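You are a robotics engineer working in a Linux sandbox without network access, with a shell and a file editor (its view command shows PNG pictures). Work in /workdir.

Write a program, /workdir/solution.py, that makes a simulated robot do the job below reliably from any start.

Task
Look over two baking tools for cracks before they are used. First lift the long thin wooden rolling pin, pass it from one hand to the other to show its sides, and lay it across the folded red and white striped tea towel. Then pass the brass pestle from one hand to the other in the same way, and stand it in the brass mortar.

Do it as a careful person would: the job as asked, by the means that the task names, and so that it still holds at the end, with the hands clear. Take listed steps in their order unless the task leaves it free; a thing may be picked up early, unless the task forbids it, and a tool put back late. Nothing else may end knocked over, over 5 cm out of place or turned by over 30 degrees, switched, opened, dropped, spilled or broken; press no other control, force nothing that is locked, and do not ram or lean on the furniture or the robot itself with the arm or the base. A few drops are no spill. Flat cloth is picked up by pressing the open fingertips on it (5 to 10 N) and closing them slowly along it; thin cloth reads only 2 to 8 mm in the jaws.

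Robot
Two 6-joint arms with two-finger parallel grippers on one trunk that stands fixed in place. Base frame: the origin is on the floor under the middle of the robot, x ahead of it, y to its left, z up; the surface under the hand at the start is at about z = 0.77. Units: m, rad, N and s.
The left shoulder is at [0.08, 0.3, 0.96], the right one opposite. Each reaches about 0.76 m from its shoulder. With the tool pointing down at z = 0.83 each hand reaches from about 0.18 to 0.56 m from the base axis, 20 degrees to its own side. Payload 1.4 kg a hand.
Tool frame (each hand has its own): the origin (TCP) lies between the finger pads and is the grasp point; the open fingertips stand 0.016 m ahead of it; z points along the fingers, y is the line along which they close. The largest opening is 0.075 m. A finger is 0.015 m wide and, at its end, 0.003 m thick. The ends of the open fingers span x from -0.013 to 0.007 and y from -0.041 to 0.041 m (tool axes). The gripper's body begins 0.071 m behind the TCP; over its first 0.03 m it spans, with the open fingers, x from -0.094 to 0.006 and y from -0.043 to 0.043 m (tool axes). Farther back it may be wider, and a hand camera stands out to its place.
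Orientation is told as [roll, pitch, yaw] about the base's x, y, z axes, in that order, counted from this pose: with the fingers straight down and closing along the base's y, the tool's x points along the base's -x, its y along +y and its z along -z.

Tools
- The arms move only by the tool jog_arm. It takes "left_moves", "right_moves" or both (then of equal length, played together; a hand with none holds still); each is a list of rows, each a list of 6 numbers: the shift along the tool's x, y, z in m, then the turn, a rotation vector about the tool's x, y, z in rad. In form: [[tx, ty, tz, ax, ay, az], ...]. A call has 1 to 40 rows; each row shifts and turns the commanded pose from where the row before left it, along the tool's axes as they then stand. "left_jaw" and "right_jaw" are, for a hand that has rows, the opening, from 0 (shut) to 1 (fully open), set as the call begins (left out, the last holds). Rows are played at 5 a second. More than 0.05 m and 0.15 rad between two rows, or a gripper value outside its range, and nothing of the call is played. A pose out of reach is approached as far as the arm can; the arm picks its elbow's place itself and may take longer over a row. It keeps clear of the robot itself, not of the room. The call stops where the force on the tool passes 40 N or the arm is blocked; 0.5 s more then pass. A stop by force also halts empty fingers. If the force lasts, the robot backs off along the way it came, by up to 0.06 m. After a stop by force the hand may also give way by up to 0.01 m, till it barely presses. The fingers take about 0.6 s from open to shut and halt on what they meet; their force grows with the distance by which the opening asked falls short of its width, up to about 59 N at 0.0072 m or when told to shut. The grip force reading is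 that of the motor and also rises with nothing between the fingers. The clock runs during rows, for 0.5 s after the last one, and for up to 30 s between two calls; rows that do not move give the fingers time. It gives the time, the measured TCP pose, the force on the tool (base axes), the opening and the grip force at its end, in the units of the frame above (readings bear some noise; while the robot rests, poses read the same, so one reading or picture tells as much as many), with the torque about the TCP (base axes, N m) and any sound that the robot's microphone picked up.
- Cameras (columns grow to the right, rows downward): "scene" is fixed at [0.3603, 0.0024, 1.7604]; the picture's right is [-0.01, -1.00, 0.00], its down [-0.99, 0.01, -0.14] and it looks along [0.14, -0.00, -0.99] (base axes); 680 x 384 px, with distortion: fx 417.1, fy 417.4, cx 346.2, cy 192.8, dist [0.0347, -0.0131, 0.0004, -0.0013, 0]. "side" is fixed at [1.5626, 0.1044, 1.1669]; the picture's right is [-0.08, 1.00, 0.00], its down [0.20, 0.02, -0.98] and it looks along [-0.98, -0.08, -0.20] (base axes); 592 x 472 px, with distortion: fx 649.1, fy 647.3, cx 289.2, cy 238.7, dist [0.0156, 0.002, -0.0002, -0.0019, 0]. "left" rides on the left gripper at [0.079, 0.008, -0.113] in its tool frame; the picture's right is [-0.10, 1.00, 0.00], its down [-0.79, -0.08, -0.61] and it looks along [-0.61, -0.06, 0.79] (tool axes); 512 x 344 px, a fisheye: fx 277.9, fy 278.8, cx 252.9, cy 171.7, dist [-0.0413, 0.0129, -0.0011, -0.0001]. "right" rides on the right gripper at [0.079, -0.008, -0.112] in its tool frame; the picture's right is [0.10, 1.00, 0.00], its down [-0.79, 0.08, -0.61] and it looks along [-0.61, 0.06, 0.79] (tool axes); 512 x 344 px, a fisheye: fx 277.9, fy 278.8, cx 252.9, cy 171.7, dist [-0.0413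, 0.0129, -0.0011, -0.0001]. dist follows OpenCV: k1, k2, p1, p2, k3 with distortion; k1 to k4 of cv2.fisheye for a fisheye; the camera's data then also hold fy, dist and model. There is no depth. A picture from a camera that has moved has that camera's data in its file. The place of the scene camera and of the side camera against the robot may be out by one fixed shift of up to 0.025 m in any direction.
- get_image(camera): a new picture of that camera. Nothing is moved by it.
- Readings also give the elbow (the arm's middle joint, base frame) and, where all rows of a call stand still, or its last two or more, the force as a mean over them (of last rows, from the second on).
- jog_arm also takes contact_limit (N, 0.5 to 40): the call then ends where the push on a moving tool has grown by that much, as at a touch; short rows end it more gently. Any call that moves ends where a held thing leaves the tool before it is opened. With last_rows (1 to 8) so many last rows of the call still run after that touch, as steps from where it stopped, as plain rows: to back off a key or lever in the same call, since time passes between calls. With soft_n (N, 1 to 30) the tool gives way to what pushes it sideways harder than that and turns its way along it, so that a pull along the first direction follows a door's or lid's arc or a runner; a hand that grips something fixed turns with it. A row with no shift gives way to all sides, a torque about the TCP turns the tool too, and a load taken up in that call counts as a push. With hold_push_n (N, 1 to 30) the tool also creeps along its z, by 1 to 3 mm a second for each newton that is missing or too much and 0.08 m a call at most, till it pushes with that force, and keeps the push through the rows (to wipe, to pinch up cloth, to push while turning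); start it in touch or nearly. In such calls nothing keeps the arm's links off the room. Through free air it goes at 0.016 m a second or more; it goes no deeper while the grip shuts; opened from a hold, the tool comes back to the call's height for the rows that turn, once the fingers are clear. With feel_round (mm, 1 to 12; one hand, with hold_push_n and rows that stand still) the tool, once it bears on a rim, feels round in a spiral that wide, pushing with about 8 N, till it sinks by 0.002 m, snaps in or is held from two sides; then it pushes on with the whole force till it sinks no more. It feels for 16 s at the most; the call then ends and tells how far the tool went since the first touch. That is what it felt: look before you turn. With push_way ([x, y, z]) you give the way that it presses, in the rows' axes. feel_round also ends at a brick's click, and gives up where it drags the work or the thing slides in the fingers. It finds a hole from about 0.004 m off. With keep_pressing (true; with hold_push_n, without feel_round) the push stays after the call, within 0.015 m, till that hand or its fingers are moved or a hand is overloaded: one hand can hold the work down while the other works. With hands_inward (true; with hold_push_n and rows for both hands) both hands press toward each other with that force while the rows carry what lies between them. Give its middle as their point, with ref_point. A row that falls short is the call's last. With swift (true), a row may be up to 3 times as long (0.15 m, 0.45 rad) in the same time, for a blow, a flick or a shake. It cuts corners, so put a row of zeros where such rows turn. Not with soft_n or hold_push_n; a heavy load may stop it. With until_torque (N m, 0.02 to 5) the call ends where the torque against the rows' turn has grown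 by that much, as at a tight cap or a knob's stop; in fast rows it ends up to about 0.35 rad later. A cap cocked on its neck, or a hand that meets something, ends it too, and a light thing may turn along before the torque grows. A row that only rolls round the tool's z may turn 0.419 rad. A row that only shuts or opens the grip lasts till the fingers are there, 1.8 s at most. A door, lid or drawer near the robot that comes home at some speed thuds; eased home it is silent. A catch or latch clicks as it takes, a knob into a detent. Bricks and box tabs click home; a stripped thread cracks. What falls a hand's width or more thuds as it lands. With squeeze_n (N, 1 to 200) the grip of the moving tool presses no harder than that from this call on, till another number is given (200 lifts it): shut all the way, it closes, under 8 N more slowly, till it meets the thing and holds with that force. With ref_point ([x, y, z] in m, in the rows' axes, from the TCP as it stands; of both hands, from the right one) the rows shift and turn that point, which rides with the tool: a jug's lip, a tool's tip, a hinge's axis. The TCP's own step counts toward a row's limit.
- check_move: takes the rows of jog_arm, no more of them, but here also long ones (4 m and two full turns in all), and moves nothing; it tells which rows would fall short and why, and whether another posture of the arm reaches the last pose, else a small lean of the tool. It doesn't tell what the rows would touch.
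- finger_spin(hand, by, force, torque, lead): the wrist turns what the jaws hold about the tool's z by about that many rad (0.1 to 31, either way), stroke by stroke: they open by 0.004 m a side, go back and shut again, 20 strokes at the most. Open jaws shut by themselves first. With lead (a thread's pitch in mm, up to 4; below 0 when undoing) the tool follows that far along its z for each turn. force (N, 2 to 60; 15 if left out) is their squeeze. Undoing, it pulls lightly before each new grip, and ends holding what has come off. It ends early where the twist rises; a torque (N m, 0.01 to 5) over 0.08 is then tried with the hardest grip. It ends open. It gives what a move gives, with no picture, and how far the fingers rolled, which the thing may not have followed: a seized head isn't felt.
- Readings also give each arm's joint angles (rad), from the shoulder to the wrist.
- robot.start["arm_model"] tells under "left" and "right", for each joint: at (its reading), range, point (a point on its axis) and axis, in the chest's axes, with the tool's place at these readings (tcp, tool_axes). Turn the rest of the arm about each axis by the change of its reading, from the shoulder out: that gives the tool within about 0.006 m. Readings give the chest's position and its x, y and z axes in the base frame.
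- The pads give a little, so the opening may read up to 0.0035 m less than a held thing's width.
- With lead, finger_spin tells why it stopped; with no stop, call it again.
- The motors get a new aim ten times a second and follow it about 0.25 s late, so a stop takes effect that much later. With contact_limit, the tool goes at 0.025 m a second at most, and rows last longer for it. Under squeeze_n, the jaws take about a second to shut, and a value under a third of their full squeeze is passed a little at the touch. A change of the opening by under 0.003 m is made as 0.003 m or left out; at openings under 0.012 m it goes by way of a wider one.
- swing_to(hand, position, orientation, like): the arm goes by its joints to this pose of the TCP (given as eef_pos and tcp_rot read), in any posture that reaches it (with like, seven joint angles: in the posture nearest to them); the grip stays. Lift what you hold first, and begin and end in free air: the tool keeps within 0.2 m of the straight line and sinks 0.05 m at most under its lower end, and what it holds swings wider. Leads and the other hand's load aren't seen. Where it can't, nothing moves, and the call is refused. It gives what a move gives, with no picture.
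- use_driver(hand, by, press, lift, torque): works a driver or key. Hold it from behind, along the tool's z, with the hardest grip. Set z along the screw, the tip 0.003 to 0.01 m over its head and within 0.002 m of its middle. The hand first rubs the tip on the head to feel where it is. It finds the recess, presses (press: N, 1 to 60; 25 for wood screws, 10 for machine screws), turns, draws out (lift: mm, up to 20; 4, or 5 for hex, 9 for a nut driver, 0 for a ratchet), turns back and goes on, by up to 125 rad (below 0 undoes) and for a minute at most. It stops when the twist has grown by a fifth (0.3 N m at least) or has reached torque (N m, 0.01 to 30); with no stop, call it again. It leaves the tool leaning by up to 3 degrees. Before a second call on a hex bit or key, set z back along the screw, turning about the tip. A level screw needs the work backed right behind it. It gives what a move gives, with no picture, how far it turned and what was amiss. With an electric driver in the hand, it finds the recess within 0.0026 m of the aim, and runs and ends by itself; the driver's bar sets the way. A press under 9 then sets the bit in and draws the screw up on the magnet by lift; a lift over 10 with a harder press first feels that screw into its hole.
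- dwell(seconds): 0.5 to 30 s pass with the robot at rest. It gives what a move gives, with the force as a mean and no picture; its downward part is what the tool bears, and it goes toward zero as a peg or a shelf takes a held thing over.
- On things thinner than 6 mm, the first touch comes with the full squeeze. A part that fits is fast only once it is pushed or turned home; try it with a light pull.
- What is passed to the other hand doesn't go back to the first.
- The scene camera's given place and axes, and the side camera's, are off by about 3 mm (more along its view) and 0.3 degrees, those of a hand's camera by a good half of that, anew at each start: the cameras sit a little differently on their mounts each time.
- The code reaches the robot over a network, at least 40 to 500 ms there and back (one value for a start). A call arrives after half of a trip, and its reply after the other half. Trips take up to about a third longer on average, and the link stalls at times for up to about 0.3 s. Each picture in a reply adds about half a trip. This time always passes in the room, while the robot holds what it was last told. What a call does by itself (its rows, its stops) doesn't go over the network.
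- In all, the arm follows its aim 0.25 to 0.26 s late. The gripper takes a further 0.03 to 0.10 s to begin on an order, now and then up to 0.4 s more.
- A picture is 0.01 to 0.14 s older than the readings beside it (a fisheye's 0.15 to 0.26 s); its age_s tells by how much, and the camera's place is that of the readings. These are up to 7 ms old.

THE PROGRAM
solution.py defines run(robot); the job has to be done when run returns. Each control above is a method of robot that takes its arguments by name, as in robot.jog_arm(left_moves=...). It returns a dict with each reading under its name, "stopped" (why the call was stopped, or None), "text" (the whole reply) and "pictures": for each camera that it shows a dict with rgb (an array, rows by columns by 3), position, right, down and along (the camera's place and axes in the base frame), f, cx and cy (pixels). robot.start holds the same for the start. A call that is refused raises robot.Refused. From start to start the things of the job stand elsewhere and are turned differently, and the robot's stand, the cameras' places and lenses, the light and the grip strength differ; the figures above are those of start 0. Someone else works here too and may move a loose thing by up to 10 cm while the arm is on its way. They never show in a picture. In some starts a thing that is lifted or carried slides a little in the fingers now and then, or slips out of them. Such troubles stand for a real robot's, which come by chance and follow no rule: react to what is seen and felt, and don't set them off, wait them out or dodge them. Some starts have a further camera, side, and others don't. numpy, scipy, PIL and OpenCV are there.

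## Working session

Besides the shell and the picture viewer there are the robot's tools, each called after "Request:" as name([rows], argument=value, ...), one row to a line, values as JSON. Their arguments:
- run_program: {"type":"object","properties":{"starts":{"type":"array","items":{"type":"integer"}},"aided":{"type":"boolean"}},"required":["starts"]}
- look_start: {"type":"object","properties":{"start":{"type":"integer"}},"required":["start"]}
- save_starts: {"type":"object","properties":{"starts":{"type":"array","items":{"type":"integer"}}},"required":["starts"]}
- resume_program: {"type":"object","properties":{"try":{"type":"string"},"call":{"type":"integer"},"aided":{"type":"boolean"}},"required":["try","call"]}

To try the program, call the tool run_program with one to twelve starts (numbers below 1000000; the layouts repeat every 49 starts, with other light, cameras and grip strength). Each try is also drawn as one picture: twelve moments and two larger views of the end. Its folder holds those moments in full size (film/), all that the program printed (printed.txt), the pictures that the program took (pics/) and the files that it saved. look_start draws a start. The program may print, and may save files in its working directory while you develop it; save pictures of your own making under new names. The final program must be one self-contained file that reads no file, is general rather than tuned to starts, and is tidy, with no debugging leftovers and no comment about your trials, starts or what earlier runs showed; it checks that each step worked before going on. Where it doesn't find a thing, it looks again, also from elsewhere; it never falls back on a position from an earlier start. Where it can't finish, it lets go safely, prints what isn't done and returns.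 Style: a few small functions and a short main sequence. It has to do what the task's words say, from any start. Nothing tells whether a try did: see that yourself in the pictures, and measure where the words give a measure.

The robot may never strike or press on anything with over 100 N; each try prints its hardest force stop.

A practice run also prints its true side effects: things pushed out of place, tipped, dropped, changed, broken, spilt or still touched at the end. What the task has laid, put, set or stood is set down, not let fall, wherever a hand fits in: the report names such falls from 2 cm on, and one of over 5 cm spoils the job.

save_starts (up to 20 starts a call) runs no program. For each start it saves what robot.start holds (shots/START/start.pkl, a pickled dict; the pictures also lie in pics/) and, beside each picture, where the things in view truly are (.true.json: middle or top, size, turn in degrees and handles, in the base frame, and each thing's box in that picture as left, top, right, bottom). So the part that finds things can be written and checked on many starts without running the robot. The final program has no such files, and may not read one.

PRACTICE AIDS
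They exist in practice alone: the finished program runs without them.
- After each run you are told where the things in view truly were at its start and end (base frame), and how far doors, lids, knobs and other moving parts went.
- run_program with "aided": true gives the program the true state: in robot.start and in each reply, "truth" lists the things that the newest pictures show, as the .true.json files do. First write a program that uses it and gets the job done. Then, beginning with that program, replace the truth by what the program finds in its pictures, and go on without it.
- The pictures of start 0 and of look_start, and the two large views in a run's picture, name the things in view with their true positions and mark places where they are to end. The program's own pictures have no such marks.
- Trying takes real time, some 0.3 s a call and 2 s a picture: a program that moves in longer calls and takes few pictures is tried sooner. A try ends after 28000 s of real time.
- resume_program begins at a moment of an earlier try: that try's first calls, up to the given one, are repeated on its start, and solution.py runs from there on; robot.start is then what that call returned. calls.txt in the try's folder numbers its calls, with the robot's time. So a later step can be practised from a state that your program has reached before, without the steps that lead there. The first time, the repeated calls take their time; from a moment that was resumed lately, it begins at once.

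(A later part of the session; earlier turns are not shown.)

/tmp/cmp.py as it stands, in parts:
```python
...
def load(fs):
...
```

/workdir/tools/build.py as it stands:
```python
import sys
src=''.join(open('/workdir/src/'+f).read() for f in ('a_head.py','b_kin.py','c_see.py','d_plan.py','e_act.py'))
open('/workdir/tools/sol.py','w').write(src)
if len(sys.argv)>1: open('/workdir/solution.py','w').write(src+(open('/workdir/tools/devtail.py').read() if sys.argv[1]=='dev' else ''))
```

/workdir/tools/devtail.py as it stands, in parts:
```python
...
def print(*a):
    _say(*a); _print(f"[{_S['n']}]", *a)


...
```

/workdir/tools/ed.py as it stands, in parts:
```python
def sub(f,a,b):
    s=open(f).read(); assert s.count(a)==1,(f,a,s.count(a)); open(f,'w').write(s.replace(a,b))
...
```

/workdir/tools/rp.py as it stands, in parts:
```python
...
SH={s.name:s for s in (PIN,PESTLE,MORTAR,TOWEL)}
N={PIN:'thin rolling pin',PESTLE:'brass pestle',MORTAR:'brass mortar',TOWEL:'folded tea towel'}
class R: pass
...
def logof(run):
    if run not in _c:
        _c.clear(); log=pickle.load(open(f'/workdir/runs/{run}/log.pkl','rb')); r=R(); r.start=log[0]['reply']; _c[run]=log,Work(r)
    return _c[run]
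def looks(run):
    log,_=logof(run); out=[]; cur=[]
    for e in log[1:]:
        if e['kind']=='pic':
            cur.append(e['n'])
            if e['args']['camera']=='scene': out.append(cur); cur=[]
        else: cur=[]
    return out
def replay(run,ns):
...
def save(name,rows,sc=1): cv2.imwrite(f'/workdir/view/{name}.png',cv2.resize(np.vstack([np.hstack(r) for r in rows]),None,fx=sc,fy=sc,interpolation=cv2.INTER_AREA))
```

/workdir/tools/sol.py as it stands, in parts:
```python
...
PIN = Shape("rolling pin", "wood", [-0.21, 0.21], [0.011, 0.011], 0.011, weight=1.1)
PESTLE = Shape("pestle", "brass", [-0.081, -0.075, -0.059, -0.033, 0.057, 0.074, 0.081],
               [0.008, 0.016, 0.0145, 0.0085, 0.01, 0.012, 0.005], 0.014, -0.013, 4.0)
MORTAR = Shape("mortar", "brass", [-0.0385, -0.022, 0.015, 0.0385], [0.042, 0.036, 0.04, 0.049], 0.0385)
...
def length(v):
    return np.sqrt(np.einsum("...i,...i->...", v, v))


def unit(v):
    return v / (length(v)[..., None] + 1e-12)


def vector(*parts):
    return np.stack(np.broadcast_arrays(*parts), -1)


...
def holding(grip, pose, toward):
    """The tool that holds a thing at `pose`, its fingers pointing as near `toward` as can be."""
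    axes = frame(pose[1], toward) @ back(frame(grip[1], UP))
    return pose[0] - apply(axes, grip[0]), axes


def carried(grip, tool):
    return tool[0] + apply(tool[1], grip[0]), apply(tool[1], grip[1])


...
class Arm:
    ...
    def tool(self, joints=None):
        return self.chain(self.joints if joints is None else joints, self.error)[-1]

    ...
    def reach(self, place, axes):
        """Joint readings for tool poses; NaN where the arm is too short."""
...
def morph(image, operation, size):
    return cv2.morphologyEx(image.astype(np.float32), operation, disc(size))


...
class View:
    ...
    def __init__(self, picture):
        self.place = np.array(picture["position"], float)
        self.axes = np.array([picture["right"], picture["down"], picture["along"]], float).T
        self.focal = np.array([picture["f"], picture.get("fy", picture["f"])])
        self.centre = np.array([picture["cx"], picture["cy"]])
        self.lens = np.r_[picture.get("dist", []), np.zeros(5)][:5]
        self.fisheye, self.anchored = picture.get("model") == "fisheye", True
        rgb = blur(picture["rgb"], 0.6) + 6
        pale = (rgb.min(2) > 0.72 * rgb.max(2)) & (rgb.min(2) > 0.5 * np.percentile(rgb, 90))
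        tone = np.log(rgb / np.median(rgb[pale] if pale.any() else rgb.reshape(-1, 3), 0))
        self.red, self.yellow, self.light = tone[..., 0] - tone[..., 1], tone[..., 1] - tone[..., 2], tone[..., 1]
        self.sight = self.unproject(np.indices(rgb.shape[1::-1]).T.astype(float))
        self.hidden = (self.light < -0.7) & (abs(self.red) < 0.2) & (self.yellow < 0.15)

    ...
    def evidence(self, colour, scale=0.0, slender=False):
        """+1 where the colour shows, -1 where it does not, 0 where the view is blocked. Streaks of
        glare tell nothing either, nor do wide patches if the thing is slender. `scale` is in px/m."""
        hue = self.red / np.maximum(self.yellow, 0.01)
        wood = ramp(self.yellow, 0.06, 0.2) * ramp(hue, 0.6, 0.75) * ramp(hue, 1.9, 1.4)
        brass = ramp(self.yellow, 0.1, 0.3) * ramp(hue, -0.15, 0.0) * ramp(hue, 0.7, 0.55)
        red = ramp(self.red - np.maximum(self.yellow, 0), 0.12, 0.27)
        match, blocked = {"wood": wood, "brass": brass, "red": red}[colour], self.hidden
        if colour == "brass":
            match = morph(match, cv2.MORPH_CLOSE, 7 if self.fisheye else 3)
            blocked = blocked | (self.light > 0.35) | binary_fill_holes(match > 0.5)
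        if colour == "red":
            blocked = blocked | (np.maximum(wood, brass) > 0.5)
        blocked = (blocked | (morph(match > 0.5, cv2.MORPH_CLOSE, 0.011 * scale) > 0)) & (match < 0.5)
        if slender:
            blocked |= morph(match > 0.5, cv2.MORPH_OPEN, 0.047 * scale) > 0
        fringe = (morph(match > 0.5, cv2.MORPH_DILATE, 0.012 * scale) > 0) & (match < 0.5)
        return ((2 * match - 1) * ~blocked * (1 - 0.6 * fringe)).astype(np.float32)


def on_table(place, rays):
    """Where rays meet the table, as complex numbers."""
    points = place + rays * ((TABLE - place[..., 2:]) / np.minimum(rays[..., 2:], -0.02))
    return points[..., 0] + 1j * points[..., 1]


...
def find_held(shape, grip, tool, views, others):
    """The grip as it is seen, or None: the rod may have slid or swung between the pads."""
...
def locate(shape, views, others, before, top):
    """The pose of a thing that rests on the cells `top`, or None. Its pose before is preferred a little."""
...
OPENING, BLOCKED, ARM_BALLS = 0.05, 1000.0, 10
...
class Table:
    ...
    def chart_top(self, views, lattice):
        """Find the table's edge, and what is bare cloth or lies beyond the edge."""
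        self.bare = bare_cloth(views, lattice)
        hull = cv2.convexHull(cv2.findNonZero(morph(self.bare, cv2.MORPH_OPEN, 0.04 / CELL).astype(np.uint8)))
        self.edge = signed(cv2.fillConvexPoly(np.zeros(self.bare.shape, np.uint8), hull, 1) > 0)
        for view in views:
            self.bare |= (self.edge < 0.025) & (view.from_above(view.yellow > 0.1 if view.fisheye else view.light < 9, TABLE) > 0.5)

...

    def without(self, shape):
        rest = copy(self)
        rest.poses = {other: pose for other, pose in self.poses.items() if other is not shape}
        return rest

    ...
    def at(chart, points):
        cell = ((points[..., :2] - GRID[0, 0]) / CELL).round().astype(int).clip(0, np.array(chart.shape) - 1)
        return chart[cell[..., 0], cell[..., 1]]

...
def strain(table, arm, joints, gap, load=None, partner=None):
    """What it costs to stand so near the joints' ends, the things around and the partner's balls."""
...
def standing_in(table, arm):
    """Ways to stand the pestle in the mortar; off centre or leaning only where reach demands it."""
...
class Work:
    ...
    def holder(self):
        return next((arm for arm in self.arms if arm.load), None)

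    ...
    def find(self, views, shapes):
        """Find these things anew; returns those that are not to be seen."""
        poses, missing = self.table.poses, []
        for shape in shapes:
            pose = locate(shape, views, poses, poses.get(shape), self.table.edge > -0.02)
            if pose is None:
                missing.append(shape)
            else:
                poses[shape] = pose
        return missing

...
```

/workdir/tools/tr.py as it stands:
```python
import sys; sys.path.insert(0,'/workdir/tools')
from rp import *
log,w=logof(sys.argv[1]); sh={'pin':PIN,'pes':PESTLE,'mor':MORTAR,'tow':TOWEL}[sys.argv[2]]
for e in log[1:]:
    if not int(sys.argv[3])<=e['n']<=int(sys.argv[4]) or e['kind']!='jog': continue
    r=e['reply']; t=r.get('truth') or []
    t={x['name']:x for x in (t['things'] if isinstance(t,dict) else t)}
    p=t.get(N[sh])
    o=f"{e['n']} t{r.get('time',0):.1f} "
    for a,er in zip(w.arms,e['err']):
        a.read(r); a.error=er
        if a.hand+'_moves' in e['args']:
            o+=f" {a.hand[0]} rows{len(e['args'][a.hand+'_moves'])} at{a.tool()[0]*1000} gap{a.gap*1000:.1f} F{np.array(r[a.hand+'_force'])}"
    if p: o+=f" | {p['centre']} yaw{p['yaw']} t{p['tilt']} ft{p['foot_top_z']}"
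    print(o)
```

View /workdir/view/out.png

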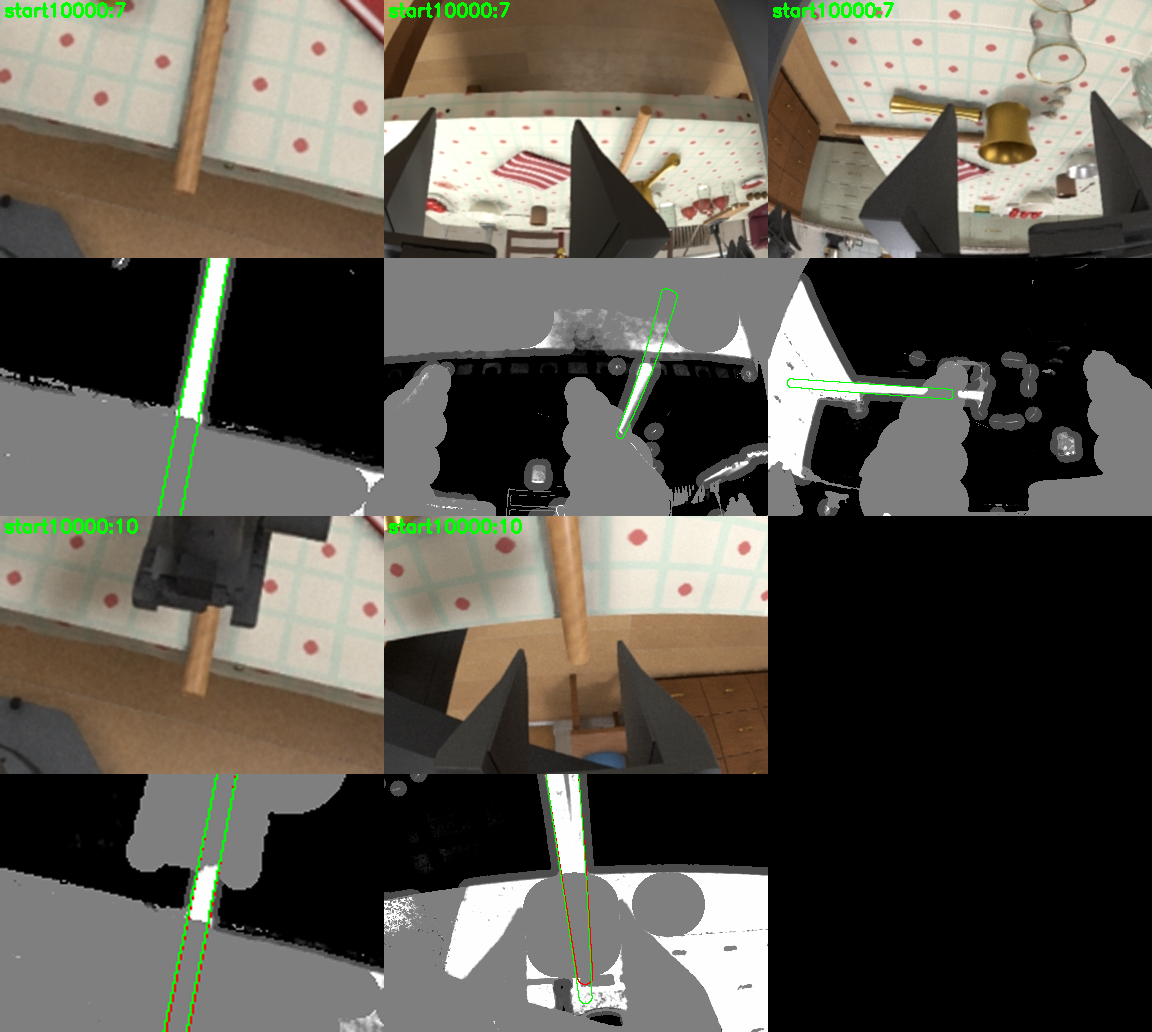

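View /workdir/runs/026_start10000/pics/009_scene.png

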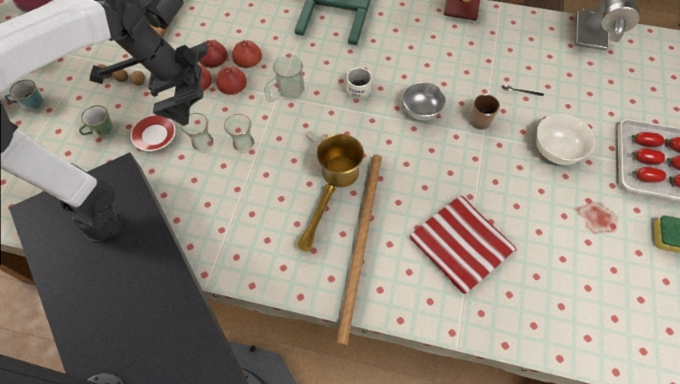

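```bash
cd /workdir; export OMP_NUM_THREADS=1; sed -n 1,400p runs/027_start10002/dev.txt | awk -F'[][]' '{split($2,a," "); if (a[1]>=54 && a[1]<=78) print}' | cut -c1-200; python tools/tr.py 027_start10002 pes 58 78 | cut -c1-250
cat > /tmp/d1.py <<'E'
import sys; sys.path.insert(0,'/workdir/tools')
from rp import *
np.set_printoptions(precision=3)
for ns in ([66,67,68],[71,72,73]):
    w,views,truth=replay('027_start10002',ns)
    a=w.arms[1]; print(a.joints,a.error,a.tool()[0],a.tool()[1][:,2],a.load[1]); 
    print(truth['brass pestle'])
E
python /tmp/d1.py
```

```text
[ 55 143.4] register [ 2.8  0.4 -3.1][0.8 0.1 0.1]
[ 56 143.4] register [-0.8 -1.6 -1. ][-0.3 -0.  -0.5]
[ 57 143.4] find mor[785 -58 808] err[ 0.3 -1.  -0.3] tilt0
[ 57 143.4] fit pes m1.57
[ 57 143.4] fit pes m1.56
[ 57 143.4] check_grip left gap17.4 st-18 ln47.1 w1 off[6.2 0.8 5.7] pes[ 536 -161  906]h-55 s3.6 err[ 0.8 -1.4  0.2] tilt87
[ 58 148.2] slide right miss[ 1.2 -1.9  1.1][-0.2 -0.2 -0.1] F[-0.8 -0.5  1.5]
[ 59 150.4] slide right miss[ 0.1 -0.7  1. ][0.3 0.2 0.2] F[-4.2 -1.2  0.5]
[ 60 152.2] clasp right gap19.4 st41 ln2.7 w1 off[0.1 0.  1.7] pes[ 538 -160  908]h-55 s3.7 err[1.6 0.7 0.8] tilt86
[ 62 156.7] slide left miss[-0.6 -0.7 -4.1][ 0.1  0.3 -0. ] F[ 0.5 -0.4 -2.6]
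[ 62 156.7] plan_route left to[311. 380. 967.] worst0.0
[ 63 161.3] plan_goal right 8.4 st41 ln2.7 w1 off[0.1 0.  1.7]
[ 63 161.3] plan_route right to[764. -63. 999.] worst0.0
[ 64 169.2] plan_route left to[ 623.  107. 1005.] worst0.0
[ 66 173.1] register none
[ 67 173.1] register [-3.4 -0.9  1.7][-0.2 -0.2  0. ]
[ 68 173.1] fit pes m0.85
[ 68 173.1] fit pes m0.85
[ 68 173.1] check_grip right gap19.4 st48 ln7.1 w1 off[ -1.3   1.3 -10.4] pes[751 -66 977]h8 s87.8 err[-0.1 -2.1  0.8] tilt2
[ 68 173.1] find mor[785 -59 808] err[ 0.3 -1.4 -0.4] tilt0
[ 68 173.1] check_place 0.4 mor[785 -59 808] err[ 0.3 -1.4 -0.4] tilt0
[ 68 173.1] plan_goal right 24.8 st48 ln7.1 w1 off[ -1.3   1.3 -10.4]
[ 68 173.1] plan_route right to[ 768.  -65. 1007.] worst0.0
[ 69 183.8] plan_route left to[ 621.  102. 1003.] worst0.0
[ 71 185.4] register none
[ 72 185.4] register [-1.6 -0.4  0.3][ 0.  -0.   0.1]
[ 73 185.4] fit pes m0.90
[ 73 185.4] fit pes m0.89
[ 73 185.4] check_grip right gap19.4 st50 ln16.3 w1 off[ -3.2   3.3 -11.1] pes[755 -67 976]h31 s87.4 err[ 1.5 -2.2 -0.1] tilt3
[ 73 185.4] find mor[785 -59 807] err[ 0.2 -1.6 -0.5] tilt0
[ 73 185.4] check_place 0.3 mor[785 -59 807] err[ 0.2 -1.6 -0.5] tilt0
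[ 73 185.4] plan_goal right inf st50 ln16.3 w1 off[ -3.2   3.3 -11.1]
[ 73 185.4] Trouble: the place is out of the right hand's reach
[ 73 185.4] plan_route left to[310. 379. 967.] worst0.0
[ 75 191.3] register none
[ 76 191.3] register none
[ 77 191.3] fit pes m0.18
[ 77 191.3] fit pes m0.17
[ 77 191.3] check_grip right gap19.4 st50 ln16.3 w1 off[ -3.2   3.3 -11.1] pes[755 -68 975]h31 s87.3 err[ 0.8 -3.7 -0. ] tilt3
[ 77 191.3] plan_route right to[531. -73. 869.] worst0.3
[ 78 198.0] slide right miss[-0.2 -2.   4.6][-0.  -0.1  0. ] F[-10.1  -5.7  -5.3]
58 t148.2  r rows5 at[ 521.8 -214.   951.7] gap49.9 F[-0.8 -0.5  1.5] | [0.527, -0.143, 0.906] yaw-136.0 t87 ft[0.881, 0.932]
59 t150.4  r rows8 at[ 558.8 -193.   910.4] gap49.9 F[-4.2 -1.2  0.5] | [0.527, -0.144, 0.906] yaw-136.0 t87 ft[0.881, 0.932]
60 t152.2  r rows5 at[ 560.9 -193.9  911.7] gap19.4 F[-4.2 -1.6  0.1] | [0.528, -0.144, 0.907] yaw-135.0 t86 ft[0.881, 0.933]
61 t154.0  l rows5 at[ 532.4 -149.8  922.2] gap50.5 F[-1.9  2.7 -3. ] | [0.527, -0.147, 0.901] yaw-135.0 t86 ft[0.874, 0.927]
62 t156.7  l rows9 at[ 535.8 -104.7  983.6] gap50.5 F[ 0.5 -0.4 -2.6] | [0.527, -0.146, 0.9] yaw-135.0 t86 ft[0.873, 0.927]
63 t161.3  l rows20 at[307.6 381.6 967. ] gap75.1 F[2.3 1.5 1.2] | [0.527, -0.146, 0.9] yaw-136.0 t86 ft[0.873, 0.926]
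64 t169.2  r rows30 at[ 763.6  -64.  1024.8] gap19.4 F[ 2.5  0.3 -0.4] | [0.743, -0.048, 0.977] yaw-45.0 t2 ft[0.895, 1.058]
65 t173.1  l rows16 at[ 624.4  105.1 1010.1] gap75.1 F[-6.9  2.2 -3.3] | [0.743, -0.048, 0.976] yaw-45.0 t2 ft[0.894, 1.057]
69 t183.8  r rows36 at[ 768.7  -64.9 1027.2] gap19.4 F[-3.9 -0.5 -0.5] | [0.745, -0.048, 0.976] yaw-44.0 t3 ft[0.894, 1.058]
70 t185.4  l rows5 at[ 621.1  103.8 1007.7] gap75.1 F[1.6 0.9 1.6] | [0.745, -0.048, 0.976] yaw-44.0 t3 ft[0.894, 1.058]
74 t191.3  l rows16 at[306.9 378.7 966.5] gap75.1 F[3.9 1.2 1.8] | [0.746, -0.048, 0.975] yaw-44.0 t3 ft[0.893, 1.057]
78 t198.0  r rows23 at[530.5 -75.3 873.3] gap19.4 F[-10.1  -5.7  -5.3] | [0.476, -0.078, 0.864] yaw-64.0 t84 ft[0.834, 0.894]
[ 0.333  1.227  0.611 -0.236 -0.026  0.056] [-0.002 -0.011  0.005 -0.11   0.027 -0.052 -0.018 -0.012  0.001] [ 0.764 -0.064  1.025] [0.943 0.323 0.085] (array([ 0.041,  0.   , -0.   ]), array([-0.999, -0.   ,  0.047]))
{'name': 'brass pestle', 'centre': [0.743, -0.048, 0.976], 'size': [0.032, 0.032, 0.162], 'yaw': -45.0, 'tilt': 2, 'foot_top_z': [0.894, 1.057]}
[ 0.332  1.29   0.632 -0.475 -0.018  0.045] [-0.002 -0.011  0.005 -0.11   0.027 -0.052 -0.018 -0.012  0.001] [ 0.769 -0.065  1.026] [0.922 0.306 0.238] (array([ 0.047,  0.001, -0.016]), array([-0.992, -0.003,  0.123]))
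{'name': 'brass pestle', 'centre': [0.745, -0.048, 0.976], 'size': [0.032, 0.032, 0.162], 'yaw': -44.0, 'tilt': 3, 'foot_top_z': [0.894, 1.057]}
```

```bash
cd /workdir; export OMP_NUM_THREADS=1; cat > /tmp/d1.py <<'E'
import sys; sys.path.insert(0,'/workdir/tools')
from rp import *
np.set_printoptions(precision=3)
w,views,truth=replay('027_start10002',[71,72,73]); a=w.arms[1]; T=w.table
g=find_held(*a.load,a.tool(),[v for v in views if v.anchored],T.poses); print(g)
rest,b=standing_in(T,a)
inw=unit((a.root-T.poses[MORTAR][0])*[1,1,0]); h0=np.arctan2(-inw[1],-inw[0]); print(h0, a.root+a.error[6:], T.poses[MORTAR][0])
for off in (0,0.012):
  for tilt in (0,0.1,0.2,0.3,0.4,0.5):
    pose,tw,c=rest(np.array([off]),np.array([tilt]),np.array([h0]))
    tool=holding(g,pose,tw); q=a.reach(*tool)
    print(off,tilt,tool[0][0],tool[1][0][:,2],q[0],strain(T,a,q,OPENING,(PESTLE,g)))
E
python /tmp/d1.py; python - <<'E'
import glob,json,numpy as np
seen={}
for f in sorted(glob.glob('/workdir/shots/*/pics/*scene.true.json')+glob.glob('/workdir/shots/*/*scene.true.json')):
    s=int(f.split('/')[3]); t=json.load(open(f)); t=t['things'] if isinstance(t,dict) else t
    m=[x for x in t if x['name']=='brass mortar']; p=[x for x in t if x['name']=='brass pestle']
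    if m and p: seen[s%49]=(m[0]['centre'][:2],p[0]['centre'][:2])
for k,(m,p) in sorted(seen.items()):
    d=[np.hypot(m[0]-0.06,m[1]-y) for y in (0.3,-0.3)]; e=[np.hypot(p[0]-0.06,p[1]-y) for y in (0.3,-0.3)]
    print(k,m,np.round(d,3),p,np.round(e,3))
E
```

```text
(array([ 0.045,  0.003, -0.025]), array([-0.96 ,  0.006,  0.28 ]))
0.3215021674322433 [ 0.042 -0.312  0.961] [ 0.785 -0.059  0.808]
0 0 [ 0.797 -0.058  0.918] [0.911 0.303 0.28 ] [ 0.327    nan    nan    nan -0.024  0.057] [inf]
0 0.1 [ 0.784 -0.062  0.919] [0.88  0.293 0.374] [ 0.327    nan    nan    nan -0.024  0.057] [inf]
0 0.2 [ 0.772 -0.066  0.918] [0.841 0.28  0.463] [ 0.327    nan    nan    nan -0.024  0.057] [inf]
0 0.3 [ 0.761 -0.07   0.916] [0.796 0.265 0.544] [ 0.327    nan    nan    nan -0.024  0.056] [inf]
0 0.4 [ 0.75  -0.074  0.913] [0.747 0.249 0.616] [ 0.327    nan    nan    nan -0.024  0.056] [inf]
0 0.5 [ 0.74  -0.077  0.91 ] [0.696 0.232 0.68 ] [ 0.327    nan    nan    nan -0.024  0.056] [inf]
0.012 0 [ 0.785 -0.062  0.918] [0.911 0.303 0.28 ] [ 0.327    nan    nan    nan -0.024  0.057] [inf]
0.012 0.1 [ 0.773 -0.066  0.919] [0.88  0.293 0.374] [ 0.327    nan    nan    nan -0.024  0.057] [inf]
0.012 0.2 [ 0.761 -0.07   0.918] [0.841 0.28  0.463] [ 0.327    nan    nan    nan -0.024  0.057] [inf]
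0.012 0.3 [ 0.749 -0.074  0.916] [0.796 0.265 0.544] [ 0.327    nan    nan    nan -0.024  0.056] [inf]
0.012 0.4 [ 0.738 -0.078  0.913] [0.747 0.249 0.616] [ 0.327    nan    nan    nan -0.024  0.056] [inf]
0.012 0.5 [ 0.729 -0.081  0.91 ] [0.696 0.232 0.68 ] [ 0.327    nan    nan    nan -0.024  0.056] [inf]
0 [0.677, -0.008] [0.69  0.683] [0.7, 0.134] [0.661 0.773]
1 [0.746, -0.152] [0.822 0.702] [0.7, 0.063] [0.682 0.736]
2 [0.705, -0.041] [0.73  0.695] [0.63, 0.063] [0.617 0.676]
3 [0.732, -0.117] [0.791 0.696] [0.701, 0.063] [0.683 0.737]
4 [0.536, 0.21] [0.484 0.698] [0.432, 0.135] [0.407 0.572]
5 [0.714, -0.165] [0.802 0.668] [0.665, 0.028] [0.663 0.688]
6 [0.776, -0.041] [0.793 0.761] [0.7, 0.063] [0.682 0.736]
7 [0.577, 0.22] [0.523 0.733] [0.45, 0.24] [0.395 0.666]
8 [0.67, -0.076] [0.717 0.65 ] [0.594, 0.028] [0.599 0.627]
9 [0.741, -0.076] [0.778 0.717] [0.665, 0.028] [0.663 0.688]
10 [0.653, -0.128] [0.731 0.617] [0.665, 0.028] [0.663 0.688]
11 [0.741, -0.076] [0.778 0.717] [0.665, 0.028] [0.663 0.688]
12 [0.666, -0.173] [0.769 0.619] [0.594, 0.028] [0.599 0.627]
13 [0.536, 0.21] [0.484 0.698] [0.432, 0.135] [0.407 0.572]
14 [0.536, 0.21] [0.484 0.698] [0.432, 0.135] [0.407 0.572]
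15 [0.776, -0.041] [0.793 0.761] [0.701, 0.063] [0.683 0.737]
16 [0.711, -0.17] [0.803 0.664] [0.665, 0.028] [0.663 0.688]
17 [0.656, 0.021] [0.658 0.677] [0.55, 0.14] [0.515 0.659]
18 [0.65, 0.028] [0.65  0.675] [0.7, 0.134] [0.661 0.773]
19 [0.607, -0.151] [0.709 0.567] [0.63, -0.007] [0.647 0.641]
20 [0.666, 0.016] [0.669 0.683] [0.7, 0.134] [0.661 0.773]
21 [0.712, 0.124] [0.675 0.778] [0.551, 0.24] [0.495 0.73 ]
22 [0.725, -0.113] [0.783 0.691] [0.665, 0.098] [0.638 0.724]
23 [0.687, -0.105] [0.746 0.657] [0.665, 0.099] [0.638 0.725]
24 [0.747, -0.187] [0.842 0.696] [0.665, 0.028] [0.663 0.688]
25 [0.571, -0.046] [0.617 0.571] [0.63, 0.063] [0.617 0.676]
26 [0.701, 0.106] [0.67  0.759] [0.551, 0.24] [0.495 0.73 ]
27 [0.676, -0.072] [0.72  0.657] [0.7, 0.063] [0.682 0.736]
28 [0.745, -0.055] [0.772 0.727] [0.7, 0.134] [0.661 0.773]
29 [0.657, -0.028] [0.681 0.656] [0.7, 0.134] [0.661 0.773]
30 [0.69, -0.139] [0.768 0.65 ] [0.7, 0.063] [0.682 0.736]
31 [0.705, -0.111] [0.765 0.672] [0.63, -0.007] [0.647 0.641]
32 [0.67, -0.005] [0.682 0.678] [0.594, 0.099] [0.571 0.667]
33 [0.643, -0.232] [0.789 0.587] [0.63, -0.007] [0.647 0.641]
34 [0.639, -0.115] [0.712 0.608] [0.7, -0.007] [0.71  0.704]
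35 [0.756, 0.004] [0.756 0.759] [0.551, 0.14] [0.516 0.659]
36 [0.536, 0.21] [0.484 0.698] [0.432, 0.135] [0.407 0.572]
37 [0.677, -0.136] [0.756 0.638] [0.7, -0.007] [0.71  0.704]
38 [0.741, -0.076] [0.778 0.717] [0.665, 0.028] [0.663 0.688]
39 [0.677, -0.085] [0.727 0.653] [0.665, 0.099] [0.638 0.725]
40 [0.741, -0.005] [0.746 0.742] [0.665, 0.099] [0.638 0.725]
41 [0.688, -0.146] [0.77  0.647] [0.63, 0.063] [0.617 0.676]
42 [0.741, -0.076] [0.778 0.717] [0.665, 0.028] [0.663 0.688]
43 [0.677, 0.12] [0.643 0.746] [0.551, 0.14] [0.516 0.659]
44 [0.728, -0.04] [0.75  0.717] [0.7, 0.134] [0.661 0.773]
45 [0.741, -0.005] [0.746 0.742] [0.665, 0.098] [0.638 0.724]
46 [0.709, -0.06] [0.742 0.692] [0.7, 0.134] [0.661 0.773]
47 [0.686, -0.132] [0.761 0.648] [0.63, 0.063] [0.617 0.676]
48 [0.741, -0.076] [0.778 0.717] [0.665, 0.028] [0.663 0.688]
```

```bash
cd /workdir; export OMP_NUM_THREADS=1; cat > /tmp/d2.py <<'E'
import sys; sys.path.insert(0,'/workdir/tools')
from rp import *
np.set_printoptions(precision=3)
log,w=logof('027_start10002')
for e in log[1:]:
    if 50<e['n']<75 and e['kind']=='jog' and 'right_moves' in e['args']:
        r=e['reply']; print(e['n'],r['right_eef_pos'],r['right_joint angles'],e['err'][1])
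rows=[]
for ns in ([66,67],[71,72]):
    rows.append([[x for x in log if x.get('n')==n][0]['reply']['pictures'][c]['rgb'][...,::-1] for n,c in zip(ns,('right','left'))])
save('out',rows)
for e in log[1:]:
    if e['kind']=='pic' and e['args']['camera']=='right' and e['n']<75: print(e['n'],e['joints'][1],e['err'][1])
E
python /tmp/d2.py; grep register runs/027_start10002/dev.txt | head -24
```

```text
54 [0.516, -0.2041, 0.95] [0.002, 0.321, 0.0, 1.792, 0.396, 1.213, 1.114] [ 0.001 -0.012  0.003 -0.108  0.022 -0.05  -0.017 -0.013  0.001]
58 [0.5203, -0.1967, 0.9371] [0.017, 0.36, 0.0, 1.791, 0.367, 1.215, 1.143] [-0.002 -0.011  0.005 -0.11   0.027 -0.052 -0.018 -0.012  0.001]
59 [0.5572, -0.1768, 0.8953] [0.061, 0.555, 0.0, 1.679, 0.279, 1.236, 1.178] [-0.002 -0.011  0.005 -0.11   0.027 -0.052 -0.018 -0.012  0.001]
60 [0.5587, -0.1773, 0.8957] [0.061, 0.557, 0.0, 1.67, 0.283, 1.243, 1.176] [-0.002 -0.011  0.005 -0.11   0.027 -0.052 -0.018 -0.012  0.001]
64 [0.7756, -0.0455, 0.9914] [0.333, 1.227, 0.0, 0.611, -0.236, 1.545, 0.056] [-0.002 -0.011  0.005 -0.11   0.027 -0.052 -0.018 -0.012  0.001]
69 [0.7848, -0.0456, 0.9921] [0.332, 1.288, 0.0, 0.632, -0.475, 1.553, 0.045] [-0.002 -0.011  0.005 -0.11   0.027 -0.052 -0.018 -0.012  0.001]
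6 [-0.492 -0.183  2.03   1.051 -0.365 -0.967] [ 0.005 -0.021 -0.016 -0.082  0.027 -0.047 -0.018 -0.013 -0.007]
18 [ 0.19   0.812  2.126 -1.232 -0.506 -1.749] [ 0.008 -0.015 -0.018 -0.086  0.023 -0.044 -0.018 -0.015 -0.005]
32 [ 0.162  0.48   1.639  1.208 -0.074  0.625] [-0.002 -0.007  0.011 -0.115  0.024 -0.052 -0.017 -0.012  0.005]
44 [-0.497 -0.176  2.023  1.056 -0.37  -0.972] [ 0.005 -0.012 -0.    -0.109  0.03  -0.048 -0.018 -0.013 -0.   ]
56 [ 0.002  0.321  1.792  0.396 -0.358  1.114] [ 0.001 -0.012  0.003 -0.108  0.022 -0.05  -0.017 -0.013  0.001]
66 [ 0.333  1.227  0.611 -0.236 -0.026  0.056] [-0.002 -0.011  0.005 -0.11   0.027 -0.052 -0.018 -0.012  0.001]
71 [ 0.332  1.29   0.632 -0.475 -0.018  0.045] [-0.002 -0.011  0.005 -0.11   0.027 -0.052 -0.018 -0.012  0.001]
[  0   0.0] register [ 12.5 -15.1  -0.8][-0.4  3.6  1.9]
[  0   0.0] register [-3.8 -2.5  2.2][-1.7 -6.9  2.9]
[  5  12.0] register none
[  6  12.0] register [ 1.8 -1.   1.7][ 0.3 -0.   0.1]
[  9  23.2] register [-2.5  3.8 -2.1][1.2 0.3 0.4]
[ 17  47.5] register [-2.9 -3.1  0.4][ 0.3 -0.1 -0.2]
[ 18  47.5] register [-5.1 -4.5  3. ][-0.5  0.3 -0.6]
[ 32  85.7] register [ 1.8  0.8 -1.2][-0.4 -0.8  0.3]
[ 33  85.7] register [ 1.4  1.3 -0.4][ 0.2 -0.1  0.5]
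[ 37  94.7] register [-0.2  0.2 -0.2][ 0.1 -0.1  0.1]
[ 43 108.7] register [7.4 1.8 0.7][-1.2 -0.5 -1.5]
[ 44 108.7] register [-0.1  1.   0.3][ 0.5 -0.   0.1]
[ 47 120.8] register [-0.8  0.4  1.9][0.3 0.  0.5]
[ 55 143.4] register [ 2.8  0.4 -3.1][0.8 0.1 0.1]
[ 56 143.4] register [-0.8 -1.6 -1. ][-0.3 -0.  -0.5]
[ 66 173.1] register none
[ 67 173.1] register [-3.4 -0.9  1.7][-0.2 -0.2  0. ]
[ 71 185.4] register none
[ 72 185.4] register [-1.6 -0.4  0.3][ 0.  -0.   0.1]
[ 75 191.3] register none
[ 76 191.3] register none
[ 88 218.1] register [9.6 4.6 0.6][-0.7 -0.2 -1.2]
[ 89 218.1] register [1.5 0.6 0.2][ 0.3 -0.1  0.2]
[ 92 230.2] register [-1.2 -2.8 -1.6][-0.6 -0.2 -0.2]
```

View /workdir/view/out.png

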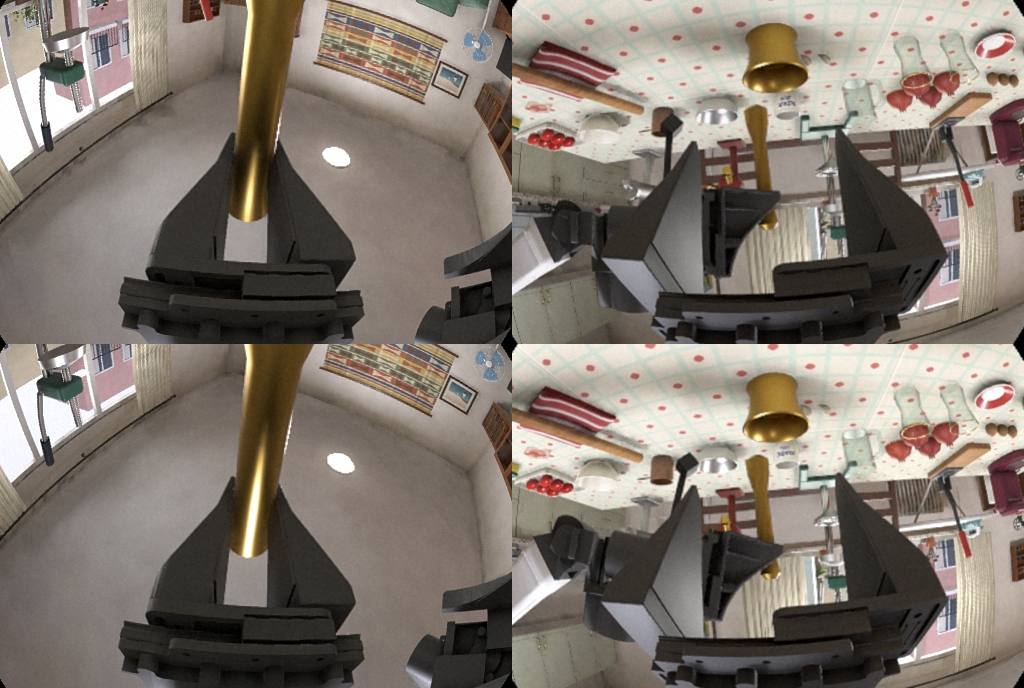

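```bash
cd /workdir; cat tools/bench.py; cat tools/t_first.py; cat tools/t_shots.py; cat tools/ed.py; ls runs/*/log.pkl | wc -l; ls shots | wc -l; df -h /workdir | tail -1
```

```text
# bench.py runs... : replay the looks; locate from the true-ish pose, from a displaced pose and from scratch
import sys,time,os; sys.path.insert(0,'/workdir/tools')
from rp import *
import sol
fits=[]; _fit=sol.fit
def fit(*a):
    r=_fit(*a); fits.append(r); return r
sol.fit=fit
rng=np.random.default_rng(1)
for run in sys.argv[1:]:
    ref=None; good={}; seen=set()
    for ns in looks(run):
        log,w=logof(run); e=[x for x in log if x.get('n')==ns[-1]][0]
        key=(len(ns),tuple((np.array(e['joints'])/0.1).round().ravel()),tuple(str(x['centre']) for x in (e['reply']['truth']['things'] if isinstance(e['reply']['truth'],dict) else e['reply']['truth']) if x['name'] in N.values()))
        if key in seen: continue
        seen.add(key)
        w,views,t=replay(run,ns); av=[v for v in views if v.anchored]; P=dict(w.table.poses); t0=time.time()
        if ref is None:
            P[MORTAR]=locate(MORTAR,av,{},None,1.0); ref=(P[MORTAR][0]-t[N[MORTAR]]['centre'])*[1,1,0]
        def err(sh,p): return length(p[0]-ref-t[N[sh]]['centre'])*1000
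        o=f"{run} {ns[-1]} v{len(views)}a{len(av)}"; h=w.holder(); parked=all(abs(a.joints[1]+0.18)<0.1 for a in w.arms)
        if h and N[h.load[0]] in t:
            fits.clear(); g=find_held(*h.load,h.tool(),av,P); x=99 if g is None else err(h.load[0],carried(g,h.tool()))
            o+=f" | held {h.load[0].name[:3]} m{fits[-1][1]:.2f} e{x:.0f} prior{err(h.load[0],carried(h.load[1],h.tool())):.0f}"+(' BAD' if x>12 else '')
            shapes=[MORTAR] if h.load[0] is PESTLE else []
        elif parked: shapes=[MORTAR,PIN,PESTLE]
        else: shapes=[min((s for s in (PIN,PESTLE) if N[s] in t),key=lambda s:min(length(a.tool()[0]-t[N[s]]['centre']) for a in w.arms))]
        for sh in shapes:
            if N[sh] not in t: continue
            b=good.get(sh)
            if b is not None and err(sh,b)>15: b=None
            others={k:v for k,v in {**P,**good}.items() if k is not sh and (k is TOWEL or N[k] not in t or err(k,v)<20) and not (h and k is h.load[0])}
            cases=[('',b)]
            if b is not None and not parked:
                a=rng.uniform(0,7); d=level(a) if rng.random()<.6 or sh is MORTAR else unit(b[1]*[1,1,0])*rng.choice([-1,1])
                cases.append(('moved',(b[0]+rng.uniform(.03,.1)*d,spin(UP*rng.normal()*.15*(rng.random()<.5))@b[1])))
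            for name,before in cases:
                fits.clear(); p=locate(sh,av,others,before,1.0)
                right=max([m for q,m in fits if err(sh,q)<12],default=-9); wrong=max([m for q,m in fits if err(sh,q)>=12],default=-9)
                flip=p is not None and b is not None and sh is PESTLE and p[1]@b[1]<0
                o+=f" | {sh.name[:3]}{name} {right:.2f}/{wrong:.2f} "+('NONE'+(' BAD' if not name else '') if p is None else f"e{err(sh,p):.0f}"+(' BAD' if err(sh,p)>12 or flip else ''))
                if not name and p is not None and err(sh,p)<12 and (parked or sh not in good): good[sh]=p
        print(o,f'{time.time()-t0:.1f}s',flush=True)
# t_first.py globs : the first survey of each logged run, from scratch
import sys,pickle,glob,time; sys.path.insert(0,'/workdir/tools')
from rp import *
import sol
for f in sorted(sum([glob.glob(f'/workdir/runs/{g}/log.pkl') for g in sys.argv[1:]],[])):
    run=f.split('/')[-2]; log=pickle.load(open(f,'rb')); r=R(); r.start=log[0]['reply']; w=Work(r); views=[]; t={}
    for e in [e for e in log[1:] if e['kind']=='pic'][:3]:
        for a,q,g in zip(w.arms,e['joints'],e['gap']): a.joints,a.gap=q,g
        views.append(w.view(e['args']['camera'],e['reply'])); tt=e['reply'].get('truth') or []
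        for x in (tt['things'] if isinstance(tt,dict) else tt): t[x['name']]=x
    views=[v for v in views if v.anchored][::-1]; t0=time.time()
    w.table.chart_top(views,w.lattice); miss=w.find(views,[TOWEL,MORTAR,PIN,PESTLE]); w.table.chart_clutter(views[0].place); P=w.table.poses
    ref=(P[MORTAR][0]-t[N[MORTAR]]['centre'])*[1,1,0]
    print(run,len(views),[s.name for s in miss],*[f"{s.name[:3]} e{length(P[s][0]-ref-t[N[s]]['centre'])*1000:.0f} edge{w.table.at(w.table.edge,P[s][0])*1000:.0f}" for s in P],f'{time.time()-t0:.1f}s',flush=True)
import sys,pickle,glob,json; sys.path.insert(0,'/workdir/tools')
from rp import *
import sol
fits=[]; _fit=sol.fit
def fit(*a):
    r=_fit(*a); fits.append(r); return r
sol.fit=fit
for n in sys.argv[1:]:
    st=pickle.load(open(f'/workdir/shots/{n}/start.pkl','rb')); t={}
    for f in glob.glob(f'/workdir/shots/{n}/pics/*.true.json'):
        d=json.load(open(f))
        for x in (d['things'] if isinstance(d,dict) else d): t[x['name']]=x
    r=R(); r.start=st; w=Work(r); views=[v for v in [w.view(c,st) for c in ('scene','left','right')] if v.anchored]
    w.table.chart_top(views,w.lattice); o=f"{n} v{len(views)} p{abs(w.lattice[0])*1000:.1f}"; ref=None; bad=False
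    for s in (MORTAR,TOWEL,PIN,PESTLE):
        fits.clear(); miss=w.find(views,[s])
        if miss or N[s] not in t: o+=f" | {s.name[:3]} none"; bad=True; continue
        p=w.table.poses[s]
        if ref is None: ref=(p[0]-t[N[s]]['centre'])*[1,1,0]; o+=f" ref{ref[:2]*1000}"
        e=length(p[0]-ref-t[N[s]]['centre'])*1000; m=max([f[1] for f in fits],default=9)
        o+=f" | {s.name[:3]} e{e:.0f} m{m:.2f}"; bad|=e>(14 if s is TOWEL else 7) or m<0.55
    print(o,'BAD'*int(bad),flush=True)
def sub(f,a,b):
    s=open(f).read(); assert s.count(a)==1,(f,a,s.count(a)); open(f,'w').write(s.replace(a,b))
def between(f,a,b,new):
    s=open(f).read(); i=s.index(a); j=s.index(b,i) if b else len(s); open(f,'w').write(s[:i]+new+s[j:])
A,B,C,D,E=['/workdir/src/'+f for f in('a_head.py','b_kin.py','c_see.py','d_plan.py','e_act.py')]
110
120
/dev/vda        252G  8.9G   73G  11% /
```

```bash
cd /workdir; export OMP_NUM_THREADS=1; PYTHONPATH=tools python - <<'E'
from ed import *
sub(C,'''        self.fisheye, self.anchored = picture.get("model") == "fisheye", True
''','''        self.fisheye, self.anchored, self.backdrop = picture.get("model") == "fisheye", True, False
''')
sub(C,'''        """+1 where the colour shows, -1 where it does not, 0 where the view is blocked. Streaks of
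        glare tell nothing either, nor do wide patches if the thing is slender. `scale` is in px/m."""''',
'''        """+1 where the colour shows, -1 where it does not, 0 where the view is blocked. Streaks of
        glare tell nothing either, nor do wide patches and the backdrop if the thing is slender.
        `scale` is in px/m."""''')
sub(C,'''            blocked |= morph(match > 0.5, cv2.MORPH_OPEN, 0.047 * scale) > 0
''','''            blocked |= (morph(match > 0.5, cv2.MORPH_OPEN, 0.047 * scale) > 0) | (self.backdrop & (match > 0.5))
''')
sub(D,'''    def without(self, shape):''','''    def backdrop(self, view):
        """The pixels that look past the table, at a floor and furniture that are of wood too."""
        points = on_table(view.place, view.sight @ view.axes.T)
        return (self.at(self.edge, vector(points.real, points.imag)) < 0) | (abs(points) > 1.5)

    def without(self, shape):''')
sub(E,'''        poses, missing = self.table.poses, []
''','''        poses, missing = self.table.poses, []
        for view in views:
            view.backdrop = self.table.backdrop(view)
''')
E
python tools/build.py; python tools/t_first.py '027*'
cat > tools/t_back.py <<'E'
# t_back.py globs : resting and held pin, with and without the backdrop mask
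import sys,pickle,glob,time; sys.path.insert(0,'/workdir/tools')
from rp import *
import sol
fits=[]; _fit=sol.fit
def fit(*a):
    r=_fit(*a); fits.append(r); return r
sol.fit=fit
for f in sorted(sum([glob.glob(f'/workdir/runs/{g}/log.pkl') for g in sys.argv[1:]],[])):
    run=f.split('/')[-2]; ref=None; o=run; good=None
    for k,ns in enumerate(looks(run)[:7]):
        w,views,t=replay(run,ns); av=[v for v in views if v.anchored]; P=dict(w.table.poses)
        if k==0:
            w.table.chart_top(av,w.lattice); P[MORTAR]=locate(MORTAR,av,{},None,1.0); ref=(P[MORTAR][0]-t[N[MORTAR]]['centre'])*[1,1,0]
        if N[PIN] not in t: continue
        h=w.holder()
        if h and h.load[0] is not PIN: break
        o+=' | '+('H' if h else 'R')
        for mask in (0,1):
            for v in av: v.backdrop=w.table.backdrop(v) if mask else False
            fits.clear()
            if h: g=find_held(*h.load,h.tool(),av,P); p=g and carried(g,h.tool())
            else: p=locate(PIN,av,P,good if k==1 else P.get(PIN),w.table.edge>-0.02)
            if k==0 and mask: good=p
            if p is None: o+=' NONE'; continue
            d=p[0]-ref-t[N[PIN]]['centre']; al=d@p[1]; m=[m for q,m in fits if length(q[0]-p[0])<1e-6][0]
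            o+=f" {abs(al)*1000:.0f}/{length(d-al*p[1])*1000:.0f}m{m:.1f}"
    print(o,flush=True)
E
(python tools/t_back.py '027*' '025*' '021*' > /tmp/b1.txt 2>&1 &) ; python tools/t_back.py '020*' '019*' > /tmp/b2.txt 2>&1; sleep 20; cat /tmp/b1.txt /tmp/b2.txt | cut -c1-230
```

```text
027_start10000 2 [] tea e2 edge203 mor e0 edge313 rol e67 edge87 pes e3 edge191 4.0s
027_start10002 2 [] tea e3 edge253 mor e0 edge318 rol e1 edge156 pes e3 edge193 2.5s
Still running in the background as job /tmp/bash_jobs.1000/b506df9e7dea (pid 11300).
```

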